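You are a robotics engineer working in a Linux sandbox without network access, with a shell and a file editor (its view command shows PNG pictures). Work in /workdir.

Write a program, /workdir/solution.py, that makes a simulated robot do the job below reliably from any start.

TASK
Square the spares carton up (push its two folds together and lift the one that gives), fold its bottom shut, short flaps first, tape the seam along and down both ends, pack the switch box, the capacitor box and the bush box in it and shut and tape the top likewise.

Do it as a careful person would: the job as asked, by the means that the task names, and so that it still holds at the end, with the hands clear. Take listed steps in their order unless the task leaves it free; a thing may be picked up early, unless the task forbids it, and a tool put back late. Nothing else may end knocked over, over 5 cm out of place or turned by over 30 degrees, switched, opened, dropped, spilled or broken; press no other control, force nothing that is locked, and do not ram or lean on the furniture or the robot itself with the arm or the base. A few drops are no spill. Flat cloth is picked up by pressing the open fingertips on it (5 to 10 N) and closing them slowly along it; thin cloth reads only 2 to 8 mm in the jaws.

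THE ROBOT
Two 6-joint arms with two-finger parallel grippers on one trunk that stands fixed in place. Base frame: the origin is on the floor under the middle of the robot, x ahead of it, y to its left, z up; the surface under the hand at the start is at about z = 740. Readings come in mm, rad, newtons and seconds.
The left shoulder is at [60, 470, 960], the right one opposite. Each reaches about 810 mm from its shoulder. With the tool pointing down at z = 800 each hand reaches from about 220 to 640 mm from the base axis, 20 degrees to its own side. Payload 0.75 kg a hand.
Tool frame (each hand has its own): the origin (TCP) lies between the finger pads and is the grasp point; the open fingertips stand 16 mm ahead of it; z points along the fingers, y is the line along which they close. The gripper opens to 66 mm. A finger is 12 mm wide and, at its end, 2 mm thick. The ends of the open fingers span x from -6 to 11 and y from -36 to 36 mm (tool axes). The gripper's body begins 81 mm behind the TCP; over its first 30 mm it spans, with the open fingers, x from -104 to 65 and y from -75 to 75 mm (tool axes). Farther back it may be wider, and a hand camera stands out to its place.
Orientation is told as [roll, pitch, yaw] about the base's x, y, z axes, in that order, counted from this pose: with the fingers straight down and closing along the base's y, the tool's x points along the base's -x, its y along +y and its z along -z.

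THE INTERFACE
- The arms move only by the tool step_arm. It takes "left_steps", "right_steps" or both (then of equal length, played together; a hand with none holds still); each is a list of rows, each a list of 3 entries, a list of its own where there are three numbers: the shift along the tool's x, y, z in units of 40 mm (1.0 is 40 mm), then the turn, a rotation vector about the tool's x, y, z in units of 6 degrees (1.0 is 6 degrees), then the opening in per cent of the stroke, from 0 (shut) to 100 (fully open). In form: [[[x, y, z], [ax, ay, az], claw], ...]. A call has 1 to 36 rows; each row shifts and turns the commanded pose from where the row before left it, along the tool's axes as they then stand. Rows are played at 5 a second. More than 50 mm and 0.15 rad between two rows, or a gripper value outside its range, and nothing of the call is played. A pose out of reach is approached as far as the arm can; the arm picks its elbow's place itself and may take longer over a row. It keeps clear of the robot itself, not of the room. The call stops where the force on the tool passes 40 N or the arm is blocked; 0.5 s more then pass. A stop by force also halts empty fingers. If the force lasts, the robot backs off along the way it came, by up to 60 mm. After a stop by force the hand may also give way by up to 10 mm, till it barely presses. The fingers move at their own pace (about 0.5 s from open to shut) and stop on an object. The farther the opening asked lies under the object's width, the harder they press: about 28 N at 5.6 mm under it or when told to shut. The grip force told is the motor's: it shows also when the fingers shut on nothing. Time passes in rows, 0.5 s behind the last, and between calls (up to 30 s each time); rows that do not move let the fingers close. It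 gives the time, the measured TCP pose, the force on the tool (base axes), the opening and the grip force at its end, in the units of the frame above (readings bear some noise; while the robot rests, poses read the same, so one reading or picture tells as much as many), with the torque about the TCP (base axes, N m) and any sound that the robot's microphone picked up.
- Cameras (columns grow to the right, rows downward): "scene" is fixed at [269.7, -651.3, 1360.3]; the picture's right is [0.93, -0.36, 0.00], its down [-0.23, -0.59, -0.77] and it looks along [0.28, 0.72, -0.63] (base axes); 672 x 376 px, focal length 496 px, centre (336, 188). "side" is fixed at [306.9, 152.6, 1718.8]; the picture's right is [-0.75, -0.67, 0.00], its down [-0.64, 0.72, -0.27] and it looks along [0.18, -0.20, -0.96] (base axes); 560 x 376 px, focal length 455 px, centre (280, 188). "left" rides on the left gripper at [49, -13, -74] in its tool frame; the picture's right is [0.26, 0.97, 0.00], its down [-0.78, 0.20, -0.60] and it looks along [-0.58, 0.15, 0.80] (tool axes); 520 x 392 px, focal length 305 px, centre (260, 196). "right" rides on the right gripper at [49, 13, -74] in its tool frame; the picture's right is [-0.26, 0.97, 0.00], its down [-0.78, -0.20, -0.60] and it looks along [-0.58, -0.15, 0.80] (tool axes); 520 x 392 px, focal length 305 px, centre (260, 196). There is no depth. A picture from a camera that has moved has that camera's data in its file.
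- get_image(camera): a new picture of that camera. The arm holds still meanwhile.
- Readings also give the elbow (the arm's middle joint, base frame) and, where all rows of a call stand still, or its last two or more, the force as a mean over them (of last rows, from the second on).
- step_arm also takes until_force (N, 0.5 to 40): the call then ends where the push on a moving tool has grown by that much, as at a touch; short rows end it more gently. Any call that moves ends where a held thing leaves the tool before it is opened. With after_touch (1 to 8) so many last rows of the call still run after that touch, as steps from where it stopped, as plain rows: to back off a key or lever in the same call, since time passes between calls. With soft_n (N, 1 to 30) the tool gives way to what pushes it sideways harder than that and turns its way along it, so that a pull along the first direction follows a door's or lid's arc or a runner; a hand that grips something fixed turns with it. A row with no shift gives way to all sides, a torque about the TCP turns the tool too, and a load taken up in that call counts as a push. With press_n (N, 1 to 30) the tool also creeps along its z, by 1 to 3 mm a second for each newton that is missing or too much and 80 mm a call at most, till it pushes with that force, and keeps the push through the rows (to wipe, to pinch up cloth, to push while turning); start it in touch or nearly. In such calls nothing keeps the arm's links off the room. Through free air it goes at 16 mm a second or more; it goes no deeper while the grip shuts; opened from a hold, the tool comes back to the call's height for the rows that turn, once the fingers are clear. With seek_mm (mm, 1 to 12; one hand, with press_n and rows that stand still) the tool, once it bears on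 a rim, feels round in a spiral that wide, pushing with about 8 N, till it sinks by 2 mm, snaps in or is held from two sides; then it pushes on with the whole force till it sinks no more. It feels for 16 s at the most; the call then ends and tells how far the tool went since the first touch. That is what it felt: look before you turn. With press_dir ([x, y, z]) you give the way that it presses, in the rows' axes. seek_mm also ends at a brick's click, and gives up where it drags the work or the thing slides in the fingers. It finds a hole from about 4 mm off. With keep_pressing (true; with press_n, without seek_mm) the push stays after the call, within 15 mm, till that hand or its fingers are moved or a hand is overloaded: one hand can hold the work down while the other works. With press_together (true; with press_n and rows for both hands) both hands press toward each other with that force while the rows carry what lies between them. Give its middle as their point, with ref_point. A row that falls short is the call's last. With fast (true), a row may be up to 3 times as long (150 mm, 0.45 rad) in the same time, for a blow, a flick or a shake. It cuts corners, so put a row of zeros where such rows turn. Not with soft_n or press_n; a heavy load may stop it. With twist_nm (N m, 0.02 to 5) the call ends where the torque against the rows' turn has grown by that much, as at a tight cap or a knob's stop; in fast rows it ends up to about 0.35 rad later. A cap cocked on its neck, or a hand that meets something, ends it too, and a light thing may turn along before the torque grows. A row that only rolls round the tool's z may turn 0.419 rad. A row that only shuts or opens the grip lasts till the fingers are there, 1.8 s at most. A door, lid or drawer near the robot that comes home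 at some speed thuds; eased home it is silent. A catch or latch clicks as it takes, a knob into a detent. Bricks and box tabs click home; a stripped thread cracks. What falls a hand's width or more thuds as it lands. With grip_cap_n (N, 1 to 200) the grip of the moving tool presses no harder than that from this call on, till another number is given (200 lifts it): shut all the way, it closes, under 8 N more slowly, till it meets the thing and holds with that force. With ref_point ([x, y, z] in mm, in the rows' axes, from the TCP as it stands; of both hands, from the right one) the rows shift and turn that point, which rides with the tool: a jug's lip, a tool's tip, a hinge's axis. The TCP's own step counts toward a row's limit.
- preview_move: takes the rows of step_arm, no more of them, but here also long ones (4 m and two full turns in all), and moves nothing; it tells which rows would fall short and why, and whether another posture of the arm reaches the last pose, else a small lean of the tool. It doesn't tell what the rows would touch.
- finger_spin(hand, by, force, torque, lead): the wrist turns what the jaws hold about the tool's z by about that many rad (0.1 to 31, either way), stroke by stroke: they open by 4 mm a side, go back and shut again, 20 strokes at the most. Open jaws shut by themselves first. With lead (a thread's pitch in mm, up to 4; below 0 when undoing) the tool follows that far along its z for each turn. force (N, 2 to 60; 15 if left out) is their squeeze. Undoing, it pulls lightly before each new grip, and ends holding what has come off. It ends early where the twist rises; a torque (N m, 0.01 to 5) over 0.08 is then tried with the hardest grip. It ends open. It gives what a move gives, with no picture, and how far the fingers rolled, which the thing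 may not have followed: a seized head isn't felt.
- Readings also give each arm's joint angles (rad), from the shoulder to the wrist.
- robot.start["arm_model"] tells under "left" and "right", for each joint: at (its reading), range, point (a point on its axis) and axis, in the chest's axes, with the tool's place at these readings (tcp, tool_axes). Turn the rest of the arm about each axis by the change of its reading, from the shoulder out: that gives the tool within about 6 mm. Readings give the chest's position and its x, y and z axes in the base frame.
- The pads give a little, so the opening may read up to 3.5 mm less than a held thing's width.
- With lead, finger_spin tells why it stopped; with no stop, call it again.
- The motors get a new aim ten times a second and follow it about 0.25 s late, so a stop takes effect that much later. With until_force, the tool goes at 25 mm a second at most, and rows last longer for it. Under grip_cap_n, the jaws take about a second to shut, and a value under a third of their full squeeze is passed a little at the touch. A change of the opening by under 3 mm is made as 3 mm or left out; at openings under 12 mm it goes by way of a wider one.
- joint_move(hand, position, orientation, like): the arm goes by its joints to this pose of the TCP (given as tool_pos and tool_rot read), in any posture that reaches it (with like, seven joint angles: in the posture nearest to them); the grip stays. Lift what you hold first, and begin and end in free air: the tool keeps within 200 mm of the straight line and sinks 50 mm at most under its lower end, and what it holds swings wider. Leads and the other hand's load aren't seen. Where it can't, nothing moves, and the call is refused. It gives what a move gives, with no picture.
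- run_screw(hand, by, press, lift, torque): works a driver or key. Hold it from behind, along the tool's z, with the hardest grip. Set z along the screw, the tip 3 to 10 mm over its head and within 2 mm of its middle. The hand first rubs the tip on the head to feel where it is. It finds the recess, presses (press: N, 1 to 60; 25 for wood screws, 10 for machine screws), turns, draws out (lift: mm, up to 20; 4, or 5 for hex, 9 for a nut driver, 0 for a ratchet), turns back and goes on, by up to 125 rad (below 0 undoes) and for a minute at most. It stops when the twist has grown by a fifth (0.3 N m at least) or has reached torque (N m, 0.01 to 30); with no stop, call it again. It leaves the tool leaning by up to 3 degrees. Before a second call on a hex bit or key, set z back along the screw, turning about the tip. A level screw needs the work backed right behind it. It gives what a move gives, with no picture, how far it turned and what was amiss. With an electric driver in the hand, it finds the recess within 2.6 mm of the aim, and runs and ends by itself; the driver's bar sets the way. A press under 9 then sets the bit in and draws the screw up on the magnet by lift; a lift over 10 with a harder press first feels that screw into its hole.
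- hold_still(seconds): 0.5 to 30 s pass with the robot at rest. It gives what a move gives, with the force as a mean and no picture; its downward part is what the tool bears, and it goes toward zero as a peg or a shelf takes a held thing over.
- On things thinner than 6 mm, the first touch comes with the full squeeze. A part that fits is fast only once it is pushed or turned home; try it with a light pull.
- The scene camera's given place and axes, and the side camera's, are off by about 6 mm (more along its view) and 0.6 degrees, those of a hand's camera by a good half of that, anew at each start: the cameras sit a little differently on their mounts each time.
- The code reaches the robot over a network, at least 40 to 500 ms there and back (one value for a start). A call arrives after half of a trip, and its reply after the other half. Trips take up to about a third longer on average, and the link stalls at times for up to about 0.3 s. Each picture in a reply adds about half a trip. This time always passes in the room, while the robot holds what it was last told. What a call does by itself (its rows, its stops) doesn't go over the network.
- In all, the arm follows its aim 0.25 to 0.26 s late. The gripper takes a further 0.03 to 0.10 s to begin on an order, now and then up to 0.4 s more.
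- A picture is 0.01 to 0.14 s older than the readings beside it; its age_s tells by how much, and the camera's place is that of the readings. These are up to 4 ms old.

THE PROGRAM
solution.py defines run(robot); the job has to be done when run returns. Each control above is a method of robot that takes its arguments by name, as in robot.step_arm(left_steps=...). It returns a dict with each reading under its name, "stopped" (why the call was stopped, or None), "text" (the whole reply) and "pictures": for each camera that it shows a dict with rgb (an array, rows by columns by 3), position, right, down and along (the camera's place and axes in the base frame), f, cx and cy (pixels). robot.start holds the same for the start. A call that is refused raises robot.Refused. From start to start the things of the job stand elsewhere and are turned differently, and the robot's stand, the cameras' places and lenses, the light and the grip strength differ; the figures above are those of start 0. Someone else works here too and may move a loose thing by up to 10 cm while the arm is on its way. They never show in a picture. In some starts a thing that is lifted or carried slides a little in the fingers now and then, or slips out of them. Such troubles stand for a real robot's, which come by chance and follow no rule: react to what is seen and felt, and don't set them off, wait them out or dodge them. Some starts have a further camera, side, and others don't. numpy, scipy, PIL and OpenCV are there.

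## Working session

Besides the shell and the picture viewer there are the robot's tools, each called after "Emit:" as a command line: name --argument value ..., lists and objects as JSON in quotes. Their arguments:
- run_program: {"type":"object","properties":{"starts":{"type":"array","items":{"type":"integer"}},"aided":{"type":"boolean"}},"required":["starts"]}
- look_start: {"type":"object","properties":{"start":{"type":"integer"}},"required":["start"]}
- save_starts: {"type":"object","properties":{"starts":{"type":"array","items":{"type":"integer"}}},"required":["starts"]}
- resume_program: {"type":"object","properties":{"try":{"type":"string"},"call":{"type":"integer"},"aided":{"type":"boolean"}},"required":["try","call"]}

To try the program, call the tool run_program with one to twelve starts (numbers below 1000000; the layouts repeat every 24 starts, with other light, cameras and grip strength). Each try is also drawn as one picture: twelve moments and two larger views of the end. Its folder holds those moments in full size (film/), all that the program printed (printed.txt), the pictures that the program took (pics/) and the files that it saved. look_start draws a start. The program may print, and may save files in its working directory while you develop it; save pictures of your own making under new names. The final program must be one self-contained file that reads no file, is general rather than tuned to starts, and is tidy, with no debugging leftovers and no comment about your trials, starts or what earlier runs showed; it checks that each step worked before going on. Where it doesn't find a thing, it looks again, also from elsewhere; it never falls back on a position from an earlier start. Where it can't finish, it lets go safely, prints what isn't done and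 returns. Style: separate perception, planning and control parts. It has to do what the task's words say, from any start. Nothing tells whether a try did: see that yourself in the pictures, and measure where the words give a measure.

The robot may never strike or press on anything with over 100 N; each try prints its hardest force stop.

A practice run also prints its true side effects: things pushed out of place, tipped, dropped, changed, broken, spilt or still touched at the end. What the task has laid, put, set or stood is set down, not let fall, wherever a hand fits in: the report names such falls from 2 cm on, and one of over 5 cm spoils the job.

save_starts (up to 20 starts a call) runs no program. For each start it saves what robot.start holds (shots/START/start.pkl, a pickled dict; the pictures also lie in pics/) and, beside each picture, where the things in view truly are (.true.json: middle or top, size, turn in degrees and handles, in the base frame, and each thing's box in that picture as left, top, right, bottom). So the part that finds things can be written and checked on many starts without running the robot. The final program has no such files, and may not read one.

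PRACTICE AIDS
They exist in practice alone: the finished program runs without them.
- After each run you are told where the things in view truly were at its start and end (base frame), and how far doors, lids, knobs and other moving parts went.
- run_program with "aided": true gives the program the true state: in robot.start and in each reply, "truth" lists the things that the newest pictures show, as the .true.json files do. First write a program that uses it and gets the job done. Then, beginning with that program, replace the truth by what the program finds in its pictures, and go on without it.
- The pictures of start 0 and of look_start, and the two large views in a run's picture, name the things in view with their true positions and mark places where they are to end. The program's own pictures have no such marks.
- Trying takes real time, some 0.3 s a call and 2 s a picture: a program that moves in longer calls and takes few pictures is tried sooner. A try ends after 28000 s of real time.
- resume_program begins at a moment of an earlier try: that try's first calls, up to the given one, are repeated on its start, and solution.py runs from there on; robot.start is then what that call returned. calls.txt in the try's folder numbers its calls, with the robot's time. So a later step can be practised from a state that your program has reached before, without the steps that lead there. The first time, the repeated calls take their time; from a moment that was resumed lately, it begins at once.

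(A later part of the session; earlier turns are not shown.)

```bash
cd /workdir; cat src/p9b_run.py src/p8_plans.py src/p7b_scene.py
```

```text
# ---------------------------------------------------------------------------
# The job: look, choose the step that the carton's state calls for, do it, look again.
# ---------------------------------------------------------------------------

TRIES = 5


def next_step(scene, worker):
    """The name of what is to be done next and the work that does it, or None when all is done."""
    carton = scene.carton
    if scene.flat:
        place = flat_place(scene)
        if np.linalg.norm(scene.flat.middle - place) + 3 * abs(scene.flat.yaw) > 18:
            return "draw the flat carton near", partial(worker.drag_flat, place)
        return "open the carton", worker.open_flat
    if carton.lying:
        if carton.shear < 85:
            return "square the carton", worker.crease_walls
        return "stand the carton up", worker.stand_up
    if scene.taped:
        if carton.closed:
            return None
        if carton.offset(*TIPPING_POSE) > 25:
            return "turn the carton to face the robot", partial(worker.slide, TIPPING_POSE)
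        return "lay the carton over", worker.lay_down
    if carton.closed and scene.boxes:
        if max(carton.flaps[2:]) > -35:
            return "spread the long flaps", partial(worker.spread, True)
        if max(carton.flaps[:2]) > -35:
            return "spread the short flaps", partial(worker.spread, False)
        kind = next(iter(scene.boxes))
        return "pack the " + kind.name, partial(worker.pack, kind)
    if max(carton.flaps[2:]) < 25 and min(carton.flaps[:2]) < 74:
        return "fold the short flaps", worker.fold_shorts
    if min(carton.flaps[2:]) < 40:
        return "fold the long flaps", worker.fold_longs
    if carton.offset(*TAPING_POSE) > 18:
        return "turn the carton for taping", partial(worker.slide, TAPING_POSE)
    if scene.snag > -7:
        return "free the tape gun from the cloth", worker.free_gun
    return "tape the seam", worker.tape


def left_undone(scene):
    carton, undone = scene.carton, []
    if not carton or carton.shear < 80:
        undone.append("squaring the carton")
    if not (carton and (carton.closed or scene.taped)):
        undone.append("shutting and taping the bottom")
    undone += [f"packing the {kind.name}" for kind in BOXES if kind not in [box.kind for box in scene.packed]]
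    if not (carton and carton.closed and scene.taped):
        undone.append("shutting and taping the top")
    return undone


def work_through(scene, worker):
    tries = Counter()
    while step := next_step(scene, worker):
        name, work = step
        key = name, bool(scene.carton and scene.carton.closed)
        tries[key] += 1
        if tries[key] > TRIES:
            raise Trouble(f"could not {name}")
        print(name)
        try:
            work()
        except Mishap as mishap:
            print("  cut short:", mishap)
            worker.withdraw()
        scene.look()


def run(robot):
    control = Control(robot)
    scene = Scene(control, Eyes(control, robot.start["pictures"]))
    worker = Worker(control, scene)
    control.obstacles = scene.obstacles
    try:
        scene.survey()
        work_through(scene, worker)
        print("done")
    except (Trouble, robot.Refused) as trouble:
        print(f"stopped: {trouble}. Not done: {'; '.join(left_undone(scene))}")
        with suppress(Trouble, robot.Refused):
            worker.withdraw()
# ---------------------------------------------------------------------------
# Planning: the goals of the hands for each piece of work.
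# ---------------------------------------------------------------------------

FOLDING_POSE, TAPING_POSE, TIPPING_POSE = (365, -15, 13), (386, -108, 55), (415, -25, 0)
LYING_PLACE = vec(460, -25, TABLE)
RIGHT_ASIDE = Goal(vec(340, -330, 1000), leaning(-1, 10), FULL_GAP)


def both(goal_of_side):
    return {name: goal_of_side(side) for name, side in SIDES}


def path(*steps):
    return {name: [step[name] for step in steps] for name in steps[0]}


def edgewise(side, lean):
    """Fingers down and one behind the other along y, the hand leaning to its own side."""
    return axes(vec(0, -side * sin(lean), -cos(lean)), x=-X)


def attitude(carton, lean_u, lean_v, camera):
    """Fingers down, the hand leaning toward u and v, with its camera at that angle from u toward v."""
    return axes(-Z - carton.u * tan(lean_u) - carton.v * tan(lean_v),
                x=carton.u * cos(camera) + carton.v * sin(camera))


def flat_place(scene):
    """Where the flat carton leaves room for the fingers at both folds."""
    def merit(place):
        room = scene.clearance(at_folds(place + 198 * Y, place - 198 * Y, 0, (16, 12)))
        return min(room, 14) - 0.04 * np.linalg.norm(place[:2] - (400, -32))

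    return max((vec(x, y, TABLE) for x in (376, 388, 400, 412) for y in range(-80, -7, 8)), key=merit)


def opening_place(scene):
    """Where the carton is to lie once it is opened: as far from the tape gun as leaves room for the left hand."""
    def merit(place):
        room = scene.clearance({"left": at_left_fold(Carton(*place[:2], 0, True, False), 12)})
        return min(room, 12) + 0.05 * place[1]

    return max((vec(453, y, TABLE) for y in range(-105, -39, 5)), key=merit)


def on_flat(flat, place, share, height, force=0):
    """Both hands on the flat carton, that share of the way to a place."""
    A, middle = turn(Z, flat.yaw * (1 - share)), flat.middle + (place - flat.middle) * share
    return both(lambda side: at_tip(middle + A @ vec(0, side * 125, height), A @ leaning(side, 4),
                                    FULL_GAP, -force * Z))


def at_folds(left, right, force, leans, down=3):
    """The fingertips at the two folds, pushing them together; the left ones also bear on the table."""
    push = force * unit(left - right)
    return {"left": at_tip(left, leaning(1, leans[0]), FULL_GAP, -push * (1, 1, 0) - down * Z),
            "right": at_tip(right, leaning(-1, leans[1]), 44, push)}


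def over_corner(carton, shear, forward=0, down=0, off=0, up=0):
    """The open right jaws astride the lying carton's upper right corner, as it is at that shear."""
    lean = np.interp(shear, (60, 100, 120), (20, 9, 0))
    corner = carton.place - (110 + 150 * cos(shear)) * carton.u + (6 + 150 * sin(shear)) * Z
    middle = corner + (67 - off - 34 * cos(lean)) * carton.u + (3 + up - 34 * sin(lean)) * Z
    return at_tip(middle, turn(Z, carton.yaw) @ edgewise(-1, lean), FULL_GAP, forward * carton.u - down * Z)


def at_left_fold(carton, off=0, up=0, force=0, lean=50):
    """The shut left fingers as a stop for the lying carton's lower left corner."""
    return at_tip(carton.place + (113 + off) * carton.u + (3 + up) * Z, turn(Z, carton.yaw) @ edgewise(1, lean),
                  0, -force * (Z + carton.u))


def by_short_flaps(centre, yaw, tip, gap, back=0, force=0):
    """Both hands at the short flaps of a carton that is tipped up from lying by that angle."""
    A = turn(Z, yaw) @ turn(Y, tip)
    R = axes(A @ vec(cos(12), 0, -sin(12)), y=A[:, 1])
    return both(lambda side: Goal(centre + A @ vec(-90, side * Carton.HALF_LONG, 30) - back * R[:, 2], R,
                                  gap, force * Z))


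def by_end_walls(centre, yaw, tip, force=0, off=0):
    """The fingertips square on the end walls of a carton that is tipped over from standing by that angle."""
    A = turn(Z, yaw) @ turn(Y, tip)
    spot, u = centre + A @ vec(-45, 0, 14), A[:, 1]
    return both(lambda side: at_tip(spot + side * u * (113 + off), axes(-side * u, x=A @ turn(Y, -65) @ -Z), 26,
                                    -side * u * force + 0.6 * Z * (force > 0)))


def at_end_edges(carton, force=0, off=0, up=0):
    """The open jaws astride the standing carton's two end edges, the outer pads pressing on them."""
    def goal(side):
        R, out = turn(Z, carton.yaw) @ edgewise(side, 27), side * carton.u
        pad = carton.top + (113 + off) * out + (up - 3) * Z
        return at_tip(pad + 15 * R[:, 2] + 33 * (Z * sin(27) - out * cos(27)), R, FULL_GAP, -force * out)

    return both(goal)


def on_flap(carton, long, side, angle, radius, along, force, off, R):
    """Shut fingers at a flap: a force above 0 folds it in, one below 0 out."""
    out, hinge_axis = (side * carton.v, carton.u) if long else (side * carton.u, carton.v)
    hinge = carton.top + (out * Carton.HALF_SHORT if long else out * Carton.HALF_LONG - Carton.SHORT_DROP * Z)
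    inward = -out * cos(angle) - Z * sin(angle)
    spot = hinge + radius * (Z * cos(angle) - out * sin(angle)) + along * hinge_axis - off * inward
    return at_tip(spot, R, 0, force * inward)


def spreading(carton, long):
    """From above the open end, down between two facing flaps and out over the walls."""
    leans, along = ({1: 32, -1: -30}, 12) if long else ({1: 20, -1: -15}, 0)
    return [both(lambda side: on_flap(carton, long, side, angle, radius, side * along, force, -3,
                                      attitude(carton, leans[side], 0, 90 + 90 * side)))
            for angle, radius, force in ((14, 110, 0), (22, 58, 0), (0, 56, -1), (-30, 56, -3),
                                         (-60, 56, -5), (-96, 56, -7))]


def behind_flap(start):
    """Angle, radius and force on the way from above to the back of a flap that stands at this angle."""
    return [(0.5 * start - 13, 125, 0), (start - 14, 94, 0), (start - 19, 69, 0), (start / 2 - 8, 60, 1)]


def folding_shorts(carton):
    """Both short flaps in, and as far past shut as they go, so that they spring back to nearly shut."""
    def goal(side, angle, radius, force):
        R = axes(-Z - side * carton.u * tan(15) + carton.v * tan(20), x=-side * carton.u * cos(50) - carton.v * sin(50))
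        return on_flap(carton, False, side, angle, radius, 28, force, 4, R)

    stations = behind_flap(min(*carton.flaps[:2], 0)) + [
        (0, 54, 3), (30, 52, 5), (60, 52, 6), (90, 52, 6), (105, 52, 6), (120, 52, 7), (135, 52, 8), (138, 52, 9)]
    return [both(lambda side: goal(side, *station)) for station in stations]


def at_long_flap(carton, side, angle, radius, force, out=0):
    """The left hand at the far flap or the right one at the near flap, leaning out by that angle."""
    R = attitude(carton, 40, out - 6, 180) if side > 0 else attitude(carton, -30, -out, 0)
    return on_flap(carton, True, side, angle, radius, side * np.clip(angle - 45, 0, 30) * 0.6, force, 2, R)


def behind_longs(carton):
    start = min(*carton.flaps[2:], 0)
    return [both(lambda side: at_long_flap(carton, side, *station, -start * share))
            for station, share in zip(behind_flap(start), (0.3, 0.3, 0.3, 0.15))]


def on_long_flaps(carton, along, height, force=0):
    """The open left hand across the seam, a finger on each long flap."""
    return at_tip(carton.top + along * carton.u + height * Z, attitude(carton, 35, 0, 0), FULL_GAP, -force * Z)


def beside_seam(carton, out, height, force=0, forward=1):
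    """Both left fingertips on the far flap, out of the tape gun's way."""
    return at_tip(carton.top + 22 * carton.u + (54 + out) * carton.v + height * Z, attitude(carton, 28, 40, -122), 40,
                  force * (0.15 * carton.v - Z) + forward * carton.u)


def gun_in_hand(slope):
    """The gun in the axes of a hand that grips its handle with the fingers at that slope to it."""
    return Gun(np.zeros(3), np.eye(3)).within(Gun.GRIP, axes(vec(cos(slope), 0, -sin(slope)), y=-Y))


def holding(held, gun, gap=0, push=np.zeros(3)):
    """The hand's goal that brings the held gun to the given place."""
    R = gun.frame @ held.frame.T
    return Goal(gun.origin - R @ held.origin, R, gap, push)


def over_handle(gun, roll, up, pitch, gap, back=0):
    """The hand above its grip on the lying gun, rolled about the handle and pitched toward the roller's end."""
    p, R = holding(gun_in_hand(56), gun)[:2]
    R = turn(gun.frame[:, 0], roll) @ turn(gun.frame[:, 1], -pitch) @ R
    return Goal(p + (up + 0.25 * abs(roll)) * Z - back * np.clip((p[0] - 355) / 25, 0, 1) * gun.frame[:, 0], R, gap)


def handle_roll(hand, gun):
    """The least roll about the handle that leaves the wrist room while the gun is taken or laid down."""
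    def merit(roll):
        goals = [over_handle(gun, roll, up, pitch, 0, back) for up, pitch, back in ((0, 0, 0), (45, 14, 25), (95, 26, 30))]
        return min(hand.posture(goals)[0], 0.12) - 0.002 * abs(roll)

    return max((0, -5, 5, -10, 10), key=merit)


def behind_roller(gun, lean, gap, height, force=0, back=0):
    """One right fingertip on the cloth ahead of the lying gun; as the jaws open, the other pushes the roller away."""
    ahead = turn(Z, -26) @ gun.frame[:, 0]
    R = axes(-Z - ahead * tan(lean), y=ahead)
    pin = vec(*gun.origin[:2], TABLE + 1 + height) + (35 - 0.5 * lean - back) * ahead
    return Goal(pin - R @ vec(0, gap / 2 + 1, 16), R, gap, -force * Z)


def lean_behind_roller(hand, gun):
    """The more the hand leans, the better its pushing finger clears the cloth."""
    return next((lean for lean in (14, 11, 8, 5) if hand.posture([behind_roller(gun, lean, 6, 0)] * 2)[0] > 0.07), 2)


def rolling(carton, held, along, height, lean, forward=0, up=0):
    """The roller on the seam's line, with the handle leaning ahead by that angle."""
    x, y = -carton.u * sin(lean) - Z * cos(lean), -carton.u * cos(lean) + Z * sin(lean)
    gun = Gun(carton.top + along * carton.u + height * Z, np.column_stack([x, y, np.cross(x, y)]))
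    push = forward * carton.u + up * Z
    return holding(held, gun.pried(push, -1), 0, push)


def above_box(box, height, gap, aside=-12):
    """The left jaws across a box, off its middle so that the camera keeps clear of the carton's flap."""
    R = axes(-Z, x=turn(Z, wrap(box.yaw + 115, 180) - 115) @ X)
    return Goal(box.top + (height - 3) * Z + aside * R[:, 0], R, gap)


def in_carton(carton, kind, height, gap=None):
    """The left hand with a box at its place in the carton, leaning away from the end wall."""
    along, roll = ((0, 4), (56, -10), (-54, 14))[BOXES.index(kind)]
    p = carton.place + along * carton.u - 14 * carton.v + (6 + kind.size[2] + height) * Z
    return Goal(p + carton.u * roll * max(height - 30, 0) / 70, axes(-Z - carton.u * tan(roll), x=-carton.v), gap)
class Scene:
    """What is known of the things on the table, and the looks that keep it known."""

    ROOM = [block_between((245, -900, 700), (1000, 900, TABLE)), block_between((-400, -900, 700), (160, 900, 835)),
            block_between((615, -250, 700), (1000, 200, 1005))]
    SEARCH_PLACES = (vec(450, 270, TABLE), vec(400, 120, TABLE), vec(480, 400, TABLE))

    def __init__(self, control, eyes):
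        self.control, self.eyes = control, eyes
        self.flat = self.carton = self.gun = self.gun_place = self.held = self.tray = self.snag = None
        self.outcomes, self.boxes, self.packed, self.taped = [], {}, [], False

    def obstacles(self):
        things = filter(None, (*self.boxes.values(), self.tray, not self.held and self.gun))
        return self.ROOM + [thing.block() for thing in things] + (self.carton.blocks() if self.carton else [])

    def clearance(self, goals):
        """The least gap between the hands at these goals and the things beside the carton."""
        gun, gaps = (self.gun.at(np.array([centre for centre, _ in Gun.BALLS])), vec(*[r for _, r in Gun.BALLS])), []
        for name, goal in goals.items():
            hand = self.control.hands[name]
            centres, radii = hand.balls(hand.arm.postures(goal.p, goal.R)[0], goal.gap)
            gaps += [(distance_to(thing.block(), centres) - radii).min() for thing in (self.tray, *self.boxes.values())]
            gaps.append(apart(centres, radii, *gun))
        return min(gaps)

    def survey(self):
        middle, sides = self.eyes.survey()
        self.flat = FlatCarton.find(middle)
        if self.flat.likeness < 0.68:
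            self.look()
        self.find_gun(sides)
        self.gun_place = self.gun.drawn_back()
        for kind in BOXES:
            self.boxes[kind] = self.search("the " + kind.name, partial(Box.find, kind), "left", sides,
                                           vec(450, 250, TABLE + 4), 300)
        self.tray = Box.tray_under(self.boxes.values())

    def find_gun(self, views):
        self.gun = self.search("the tape gun", Gun.find, "right", views, vec(450, -350, TABLE), 300)
        self.snag = self.gun.depth_in_cloth(views)

    def look_for_gun(self):
        self.find_gun(self.eyes.look_down({"right": vec(*self.gun.at(Gun.ROLL)[:2], TABLE)}))

    def search(self, name, find, hand, views, around, reach):
        """Finds a thing in these views, or else looks for it from other places."""
        thing = find(views, around, reach)
        for place in (around, *(place * (1, self.control.hands[hand].side, 1) for place in self.SEARCH_PLACES)):
            if thing.likeness < 0.14:
                thing = find(self.eyes.look_down({hand: place}), place, 300)
        if thing.likeness < 0.14:
            raise Trouble(name + " is not to be found")
        return thing

    def expect(self, *cartons):
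        """The carton is about to become one of these, unless it stays as it is."""
        self.outcomes = [*cartons, self.carton] if self.carton else list(cartons)

    def done(self):
        self.carton = self.outcomes[0]

    def look(self):
        """Finds the carton afresh, and sees whether a shut end is taped all along."""
        guesses = self.outcomes or ([self.carton] if self.carton else [])
        target = guesses[0].centre if guesses else self.flat.middle
        toward = guesses[0].u if guesses and guesses[0].sealed else np.zeros(3)
        for choice in (0, 3, 7):
            views = self.eyes.look_at(target, choice, toward)
            if self.flat and (flat := FlatCarton.find(views)).likeness > 0.68:
                self.flat, self.carton, self.outcomes = flat, None, []
                return
            if guesses and (carton := Carton.find(views, guesses)).likeness > 0.14:
                self.flat, self.carton, self.outcomes = None, carton, []
                if carton.shear < 22:
                    self.flat, self.carton = FlatCarton(*carton.centre[:2], carton.yaw), None
                self.taped = carton.sealed and (self.taped or not carton.bare_spots(views))
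                return
        raise Trouble("the carton is not to be seen as it should be")

    def confirm_flat(self):
        seen = FlatCarton.find(self.eyes.views())
        if seen.likeness > 0.6 and np.linalg.norm(seen.middle - self.flat.middle) + 3 * abs(seen.yaw - self.flat.yaw) > 9:
            raise Mishap("the carton was moved")

    def confirm_carton(self):
        views, carton = self.eyes.views(), self.carton
        if likeness(carton, views) < 0.18:
            seen = Carton.find(views, [carton], flaps=False)
            if seen.offset(carton.x, carton.y, carton.yaw) > 9 and merit(seen, views) > merit(carton, views) + 12:
                raise Mishap("the carton was moved")

    def confirm_gun(self):
        before, place = self.gun, self.control.right.p
        self.gun = self.search("the tape gun", Gun.find, "right", self.eyes.views(["right"]), before.at(Gun.ROLL), 140)
        moved = np.linalg.norm(self.gun.at(Gun.GRIP) - before.at(Gun.GRIP))
        if moved > 25:
            self.gun_place = self.gun.drawn_back()
        if moved + np.linalg.norm(self.control.right.p - place) > 15:
            raise Mishap("the tape gun was moved")

    def confirm_box(self, kind):
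        before, place = self.boxes[kind], self.control.left.p
        self.boxes[kind] = box = self.search("the " + kind.name, partial(Box.find, kind), "left",
                                             [self.eyes.view("left")], before.top - kind.size[2] * Z, 120)
        if np.linalg.norm(box.top - before.top) + np.linalg.norm(self.control.left.p - place) > 12:
            raise Mishap(f"the {kind.name} was moved")

    def confirm_packed(self, kind):
        box = Box.find(kind, self.eyes.views(["left"]), self.carton.place + 6 * Z, 110)
        if box.likeness < 0.1 or not self.carton.holds(box):
            raise Mishap(f"the {kind.name} is not in the carton")
        del self.boxes[kind]
        self.packed.append(box)

    def hold(self, held):
        self.held, self.control.right.load = held, held.load() if held else Load()

    def measure_grip(self):
        """Sees how the gun sits in the hand."""
        hand = self.control.right
        gun = self.held.moved(hand.p, hand.R).pried(np.zeros(3))
        gun = gun.fitted(self.eyes.views(), (8, 3, 6, 4, 6, 5), (10, 7, 5, 3, 2, 1.5))
        if gun.likeness < 0.14:
            raise Mishap("the tape gun has shifted in the hand")
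        self.hold(gun.pried(np.zeros(3), -1).within(hand.p, hand.R))
```

```bash
cd /workdir; cat src/p6_things.py src/p7_eyes.py src/p3b_fit.py
```

```text
Kind = namedtuple("Kind", "name size hues saturation")
BOXES = (Kind("switch box", (80, 46, 36), (95, 175), 0.3), Kind("capacitor box", (70, 42, 34), (200, 245), 0.45),
         Kind("bush box", (60, 40, 30), (37, 62), 0.55))
TRAY = Kind("tray", (270, 130, 12), None, None)


class Box:
    """A small box that stands upright: the middle of its labelled top, and the bearing of its long side."""

    LABEL_SHARES = [[0.87], [0.68]]

    def __init__(self, kind, top, yaw, likeness=1.0):
        self.kind, self.top, self.yaw, self.likeness = kind, top, yaw, likeness

    @classmethod
    def tray_under(cls, boxes):
        places = np.array([box.top[:2] for box in boxes])
        row = np.linalg.svd(places - places.mean(axis=0))[2][0]
        return cls(TRAY, vec(*places.mean(axis=0), TABLE + TRAY.size[2]), bearing(row))

    def block(self):
        return Block(self.top - self.kind.size[2] / 2 * Z, turn(Z, self.yaw), vec(*self.kind.size) / 2 + 3)

    def edges(self, eye):
        sides = (turn(Z, self.yaw) * self.kind.size * (1, 1, -1)).T
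        corner, faces, (long, short) = self.top - (sides[0] + sides[1]) / 2, [], sides[:2] * self.LABEL_SHARES
        segments = [(self.top + (sense * b - a) / 2, a) for a, b in ((long, short), (short, long)) for sense in (1, -1)]
        for run, a, b in (np.roll(sides, i, axis=0) for i in range(3)):
            segments += [(corner + start, run) for start in (0, a, b, a + b)]
            faces += [(corner + start, a, b) for start in (0, run)]
        points, tangents = outline(np.array(segments), 5)
        return points, tangents, unhidden(points, eye, np.array(faces))

    @classmethod
    def find(cls, kind, views, around, reach):
        """The box of that kind that stands at the level of `around`, within reach of it."""
        def silhouette(view):
            mask = cv2.morphologyEx(np.uint8(view.coloured(kind.hues, kind.saturation)), cv2.MORPH_CLOSE, np.ones((3, 3)))
            for contour in cv2.findContours(mask, cv2.RETR_EXTERNAL, cv2.CHAIN_APPROX_SIMPLE)[0]:
                cv2.fillConvexPoly(mask, cv2.convexHull(contour), 1)
            return mask

        def made(values):
            return cls(kind, values[:3], values[3])

        (length, width, height), (x, y) = kind.size, grid(66, 48)
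        marks = (np.abs(x) < length / 2 + 3) & (np.abs(y) < width / 2 + 3)
        place, _, alike = best_match(views, silhouette, marks, around + height / 2 * Z, reach, range(0, 180, 15), 3)
        rough = placings([cls(kind, place + height / 2 * Z, yaw) for yaw in range(0, 180, 8)], views, 24, 2.5, 3)
        box = max((fitted(made, np.r_[box.top + shift, box.yaw], (8, 8, 1.5, 10), views, (3, 2, 2)) for box, shift in rough),
                  key=lambda box: merit(box, views, 1.5))
        box.likeness = min(likeness(box, views), alike / 2)
        return box


class Gun:
    """The tape gun. Its origin is the roller's middle; x runs from the handle to it, z along it, y to the blade."""

    ROLL, HANDLE = vec(-105, 60, 0), vec(-233, 33.5, 0)
    GRIP, MASS_CENTRE = vec(-187, 33.5, -8), vec(-115, 40, 0)
    LYING_HEIGHT, WEIGHT, GIVE = TABLE + 29, 3.8, 0.0053
    BALLS = ((ROLL, 60), (vec(-20, 10, 0), 38), (vec(-60, 15, 0), 35), (vec(-235, 33, 0), 24), (vec(-280, 33, 0), 24))

    def __init__(self, origin, frame, likeness=1.0):
        self.origin, self.frame, self.likeness = origin, frame, likeness

    def at(self, points):
        return self.origin + points @ self.frame.T

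    def moved(self, p, R):
        """This gun, given in the axes of a hand that is at this pose, in the base's."""
        return Gun(p + R @ self.origin, R @ self.frame, self.likeness)

    def within(self, p, R):
        """This gun in the axes of a hand that is at this pose."""
        return Gun(R.T @ (self.origin - p), R.T @ self.frame, self.likeness)

    def pried(self, push, sense=1):
        """The gun as it yields in the jaws to its weight and the roller's push; with sense -1, before it does."""
        grip, axis = self.at(self.GRIP), self.frame[:, 2]
        torque = np.cross(push, self.origin - grip) + np.cross(self.WEIGHT * Z, self.at(self.MASS_CENTRE) - grip)
        R = turn(axis, sense * self.GIVE * (torque @ axis))
        return Gun(grip + R @ (self.origin - grip), R @ self.frame, self.likeness)

    def drawn_back(self):
        """Its place a little farther from whatever lies ahead of it."""
        return Gun(self.at(-18 * X), self.frame)

    def block(self):
        return Block(self.at(vec(-141, 50.5, 0)), self.frame, vec(154, 63, 29))

    def load(self):
        return Load([(*self.at(centre), radius) for centre, radius in self.BALLS], self.WEIGHT,
                    self.at(self.MASS_CENTRE), self.origin)

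    def edges(self, eye):
        """The rims of the roll, its hub and the roller, and the outlines of the roll and the rounded handle."""
        eye, parts = (eye - self.origin) @ self.frame, []
        for centre, radius, face, count in ((self.ROLL, 53.8, 24, 48), (self.ROLL, 53.8, -24, 48),
                                            (self.ROLL, 37.6, 24.4, 36), (np.zeros(3), 12, 24, 8)):
            angles = np.arange(count) * 360 / count
            out = np.column_stack([cos(angles), sin(angles), np.zeros(count)])
            points = centre + radius * out + face * Z
            facing = (0 < face < eye[2]) | (((eye - points) * out).sum(axis=1) > 0) & (radius > 50)
            parts.append((points, np.cross(Z, out), facing))
        for centre, half, rounding, run, count in ((self.ROLL, vec(0, 0, 22), 53.8, Z, 7),
                                                   (self.HANDLE, vec(54, 4.8, 10.9), 5.7, X, 24)):
            for sense in (1, -1):
                middle = centre
                for _ in range(3):
                    sight = (eye - middle) * (1 - run)
                    slant = np.clip(rounding / np.linalg.norm(sight), 0, 1)
                    out = slant * unit(sight) + sense * np.sqrt(1 - slant ** 2) * unit(np.cross(run, sight))
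                    middle = centre + np.sign(out) * half * (1 - run)
                points = middle + rounding * out + np.linspace(-1, 1, count)[:, None] * half * run
                parts.append((points, np.tile(run, (count, 1)), np.ones(count, bool)))
        points, tangents, facing = map(np.concatenate, zip(*parts))
        return self.at(points), tangents @ self.frame.T, facing

    def fitted(self, views, doubts, slacks):
        """Doubts: of the shifts along its axes, and of its turns about them at the grip."""
        def made(values):
            frame = self.frame @ from_rotvec(np.radians(values[3:]))
            return Gun(self.at(self.GRIP + values[:3]) - frame @ self.GRIP, frame)

        gun = fitted(made, np.zeros(6), doubts, views, slacks)
        gun.likeness = likeness(gun, views)
        return gun

    def depth_in_cloth(self, views):
        """How far the lying gun's roller stands inside the outline of any cloth on the table; below 0 it is outside."""
        corner = vec(*self.origin[:2] - 80, TABLE + 2)
        cloth = sum(view.mapped(np.float32(view.coloured((70, 320), 0.25)), corner, X, Y, (160, 160))[0] for view in views)
        spots = cv2.findNonZero(cv2.morphologyEx(np.uint8(cloth > 0.5), cv2.MORPH_OPEN, np.ones((9, 9))))
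        return -80 if spots is None else cv2.pointPolygonTest(cv2.convexHull(spots), (80, 80), True)

    @classmethod
    def find(cls, views, around, reach):
        """The gun that lies on the table, by its red hub and handle."""
        def lying(hub, yaw, slacks):
            frame = turn(Z, yaw)
            return cls(vec(*hub[:2], cls.LYING_HEIGHT) - frame @ cls.ROLL, frame).fitted(views, (10, 10, 0, 0, 0, 5), slacks)

        def by_colour(some, saturation):
            hub, yaw, alike = best_match(some, lambda view: view.coloured((-20, 15), saturation), marks,
                                         vec(*around[:2], cls.LYING_HEIGHT + 20), reach, range(-180, 180, 4), 3)
            gun = lying(hub, yaw, (6, 4, 3, 2))
            return min(gun.likeness, alike / 2), gun

        x, y = grid(210, 62)
        marks = (np.hypot(x, y) < 37) | (x > -189) & (x < -67) & (np.abs(y + 26.5) < 12)
        alike, rough = max(by_colour(views, 0.4), by_colour(views, 0.24), by_colour(views[-1:], 0.4), key=itemgetter(0))
        gun = max((lying(rough.at(cls.ROLL), bearing(rough.frame[:, 0]) + twist, (3, 2, 2)) for twist in range(-12, 13, 4)),
                  key=attrgetter("likeness"))
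        gun.likeness = min(gun.likeness, 1.3 * alike)
        return gun
class Eyes:
    """Takes pictures from suitable places and keeps the calibration."""

    SURVEY = [(0.60, 0.71, 0.85, 0.70, 1.77, 0.62), (0.26, 0.34, 2.01, 1.62, 0.77, 1.71),
              (0.26, -0.04, 2.34, 1.09, 1.19, -0.36), (1.49, 0.11, 2.09, -0.96, 1.25, -0.25),
              (1.33, 0.10, 2.39, -2.22, 0.59, -1.78), (0.64, 0.72, 0.79, -0.06, 1.46, -2.56),
              (0.60, 0.74, 0.97, 0.12, 1.49, -1.69)]

    def __init__(self, control, pictures):
        self.control, self.calibration = control, None
        self.fixed = {name: vec(*picture["position"]) for name, picture in pictures.items() if name not in control.hands}

    def view(self, camera):
        view = View(camera, self.control.picture(camera), self.control.hands.get(camera))
        return view.correct(self.calibration.errors(camera)) if self.calibration else view

    def views(self, hands=("left", "right")):
        return [self.view(camera) for camera in (*self.fixed, *hands)]

    def viewpoints(self, hand, target, toward):
        """Poses from which the hand sees the target, with their costs and the balls that cover the arm there.

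        Those are cheap that look from `toward` and hide little from the fixed cameras."""
        spots = target + [(x, y, 0) for x in (-90, 0, 90) for y in (-130, 0, 130)]
        options = []
        for azimuth, (lean, distance) in product((0, 30, 55, -25, -45), ((0, 330), (15, 380), (28, 430))):
            R = turn(Z, hand.side * azimuth) @ leaning(hand.side, lean)
            p = target - R @ ((CAMERA_PLACE + distance * CAMERA_AIM) * (1, hand.side, 1))
            q = hand.arm.postures(p, R)[0]
            centres, radii = hand.balls(q)
            clearance = min((distance_to(block, centres) - radii).min() for block in self.control.obstacles())
            if hand.arm.room(q) < 0.1 or clearance < 20:
                continue
            cost = 0.001 * abs(azimuth - 20) + 0.004 * lean + 5 * toward @ R @ CAMERA_AIM
            for name, place in self.fixed.items():
                rays = (spots - place) / np.linalg.norm(spots - place, axis=1)[:, None]
                aside = np.linalg.norm(np.cross(rays[:, None], centres - place), axis=2) - radii
                cost += (1 if name == "scene" else 0.4) * (aside.min(axis=1) < 15).mean()
            options.append((cost, Goal(p, R, FULL_GAP), centres, radii))
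        if not options:
            raise Trouble("there is no place to look from")
        return sorted(options, key=lambda option: option[0])

    def look_at(self, target, choice=0, toward=np.zeros(3)):
        """With both hands; the left one is rather on the side of `toward`, the right one opposite."""
        def cost(pair):
            (cost_a, _, *balls_a), (cost_b, _, *balls_b) = pair
            return cost_a + cost_b + max(35 - apart(*balls_a, *balls_b), 0)

        options = [self.viewpoints(hand, target, hand.side * toward) for hand in self.control.hands.values()]
        pair = min(product(*[each[min(choice, len(each) // 2):] for each in options]), key=cost)
        self.control.swing({name: option[1] for name, option in zip(self.control.hands, pair)})
        return self.views()

    def look_down(self, targets):
        """Each of these hands from above at its own target."""
        self.control.swing({name: self.viewpoints(self.control.hands[name], target, Z)[0][1]
                            for name, target in targets.items()})
        return self.views(targets)

    def survey(self):
        """Calibrates arms and cameras on the table top. Gives the pictures that show its middle and its sides."""
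        views = []
        for joints in self.SURVEY:
            self.control.swing({name: Goal(*hand.arm.pose(vec(*joints)), FULL_GAP)
                                for name, hand in self.control.hands.items()}, rest=3)
            views += [self.view(name) for name in self.control.hands]
        sides = self.look_down({"left": vec(450, 270, TABLE), "right": vec(450, -350, TABLE)})
        middle = self.look_at(vec(430, -40, TABLE))
        calibration = Calibration(views + sides[-2:] + middle)
        calibration.solve(any_level, (20, 8, 3, 1.5, 1, 0.7))
        if calibration.solve(FlatCarton.find(views + middle).level, (1.5, 1, 0.7, 0.7)) > 1.5:
            raise Trouble("the pictures do not agree with each other")
        self.calibration = calibration
        for name, hand in self.control.hands.items():
            hand.calibrate(calibration.errors(name)[6:])
        return middle, [view.correct(calibration.errors(view.camera)) for view in sides]
# ---------------------------------------------------------------------------
# Perception: laying models over the pictures. A model's `edges(eye)` gives
# points on its edges, their directions there, and which of them face the eye.
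# ---------------------------------------------------------------------------

def outline(segments, spacing):
    """Points along straight edges, each given by its start and its run, and the edges' directions there."""
    starts, runs = np.swapaxes(segments, 0, 1)
    lengths = np.linalg.norm(runs, axis=1)
    counts = np.maximum(lengths / spacing + 0.57, 1).astype(int)
    which = np.repeat(np.arange(len(counts)), counts)
    shares = (np.arange(len(which)) - (np.cumsum(counts) - counts)[which] + 0.5) / counts[which]
    return starts[which] + shares[:, None] * runs[which], (runs / lengths[:, None])[which]


def unhidden(points, eye, faces):
    """Which points are seen from `eye` past the faces, each given by a corner and its two sides."""
    corners, across, out = np.swapaxes(faces, 0, 1)
    inverse = np.linalg.inv(np.stack([across, out, np.cross(across, out)], axis=2))
    start = np.einsum("fij,nfj->nfi", inverse, points[:, None] - corners)
    step = np.einsum("fij,nj->nfi", inverse, (eye - points) / np.linalg.norm(eye - points, axis=1)[:, None])
    distance = -start[..., 2] / (step[..., 2] + 1e-15)
    hit = start[..., :2] + distance[..., None] * step[..., :2]
    return ~((distance > 2.5) & (np.abs(hit - 0.5) < 0.5).all(axis=2)).any(axis=1)


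def visible(thing, view):
    points, tangents, facing = thing.edges(view.place)
    return points[facing], tangents[facing]


def evidence(thing, views, slack):
    """The summed evidence for the thing's edges, and the number of points at which they should be seen."""
    edges = [(view, *visible(thing, view)) for view in views]
    return np.sum([(view.support(points, tangents, slack)[0], view.shows(points).sum())
                   for view, points, tangents in edges], axis=0)


def likeness(thing, views):
    found, expected = evidence(thing, views, 1.5)
    return found / (expected + 10)


def merit(thing, views, slack=3.5):
    """Compares shapes that differ: an edge that should be seen and isn't counts against one."""
    return evidence(thing, views, slack) @ (1, -0.11)


def placings(things, views, reach, slack, count):
    """The best few of these things, each with the level shift within `reach` that suits it."""
    steps = np.arange(-(reach // (1.4 * slack)), reach // (1.4 * slack) + 1) * 1.4 * slack
    shifts = np.array([(x, y, 0) for x in steps for y in steps if np.hypot(x, y) < reach + slack])
    scores = np.array([sum(view.support(*(part[::2] for part in visible(thing, view)), slack, shifts)
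                           for view in views) for thing in things])
    best = []
    for _ in range(count):
        i, j = np.unravel_index(scores.argmax(), scores.shape)
        best.append((things[i], shifts[j]))
        scores[:, np.linalg.norm(shifts - shifts[j], axis=1) < 3 * slack] = -np.inf
    return best


def fitted(make, start, doubts, views, slacks):
    """The thing that is made from values near `start`, by their doubts, and whose edges lie on those in the pictures."""
    steps = np.diag(doubts)[np.array(doubts) > 0]
    change = np.zeros(len(steps))
    for slack in slacks:
        thing, *variants = (make(start + (change + step) @ steps) for step in 0.01 * np.eye(len(steps) + 1)[:, 1:])
        found = []
        for view in views:
            points, tangents, facing = thing.edges(view.place)
            normals, off, sure = view.nearest_edges(points, tangents, slack)
            slopes = [((view.project(variant.edges(view.place)[0]) - view.project(points)) * normals).sum(axis=1) / 0.01
                      for variant in variants]
            found.append(np.column_stack([off, sure ** 2 * (1 if view.arm else 0.5), *slopes])[facing])
        (off, sure), J = np.split(np.vstack(found).T, [2])
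        step = np.zeros(len(steps))
        for _ in range(5):
            weighted = J * sure / (1 + ((off - step @ J) / (0.6 * slack)) ** 2) / (4 + 2 * slack ** 2)
            step = np.linalg.solve(weighted @ J.T + np.eye(len(steps)), weighted @ off - change)
        change += step
    return make(start + change @ steps)


def best_match(views, image_of, marks, around, reach, yaws, step):
    """Lays the views on the level of `around` and slides the marks (a pixel a mm) over them: place, yaw, likeness."""
    half = int(reach + np.hypot(*marks.shape) / 2)
    steps, total, weights = np.arange(-half, half + 1, dtype=np.float32), 0, 0.02
    for view in views:
        image, seen = view.mapped(np.float32(image_of(view)), around - half * (X + Y), X, Y, (len(steps),) * 2)
        x, y, height = np.float32(view.place - around)
        weight = seen / (1 + ((steps - x) ** 2 + (steps[:, None] - y) ** 2) / height ** 2) ** 2
        total, weights = total + image * weight, weights + weight
    marks, chart = (cv2.GaussianBlur(np.float32(image), (0, 0), step + 0.5) for image in (marks, total / weights))
    marks = cv2.resize(marks, None, fx=1 / step, fy=1 / step, interpolation=cv2.INTER_AREA)
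    margin, best = reach // step, (around, 0, -1)
    size = np.array(marks.shape[::-1]) + 2 * margin
    for yaw in yaws:
        A = turn(Z, yaw)[:2, :2] * step
        window = cv2.warpAffine(chart, np.column_stack([A, half - A @ (size - 1) / 2]), size.tolist(),
                                flags=cv2.INTER_LINEAR | cv2.WARP_INVERSE_MAP)
        alike = np.minimum(cv2.matchTemplate(window, marks, cv2.TM_CCOEFF_NORMED),
                           cv2.matchTemplate(window, marks, cv2.TM_CCOEFF) * 4 / (marks.var() * marks.size))
        _, top, _, at = cv2.minMaxLoc(alike)
        if top > best[2]:
            best = (around + np.r_[A @ (np.array(at) - margin), 0], yaw, top)
    return best


def grid(half_x, half_y):
    return np.meshgrid(np.arange(2 * half_x) - half_x + 0.5, np.arange(2 * half_y) - half_y + 0.5)
```

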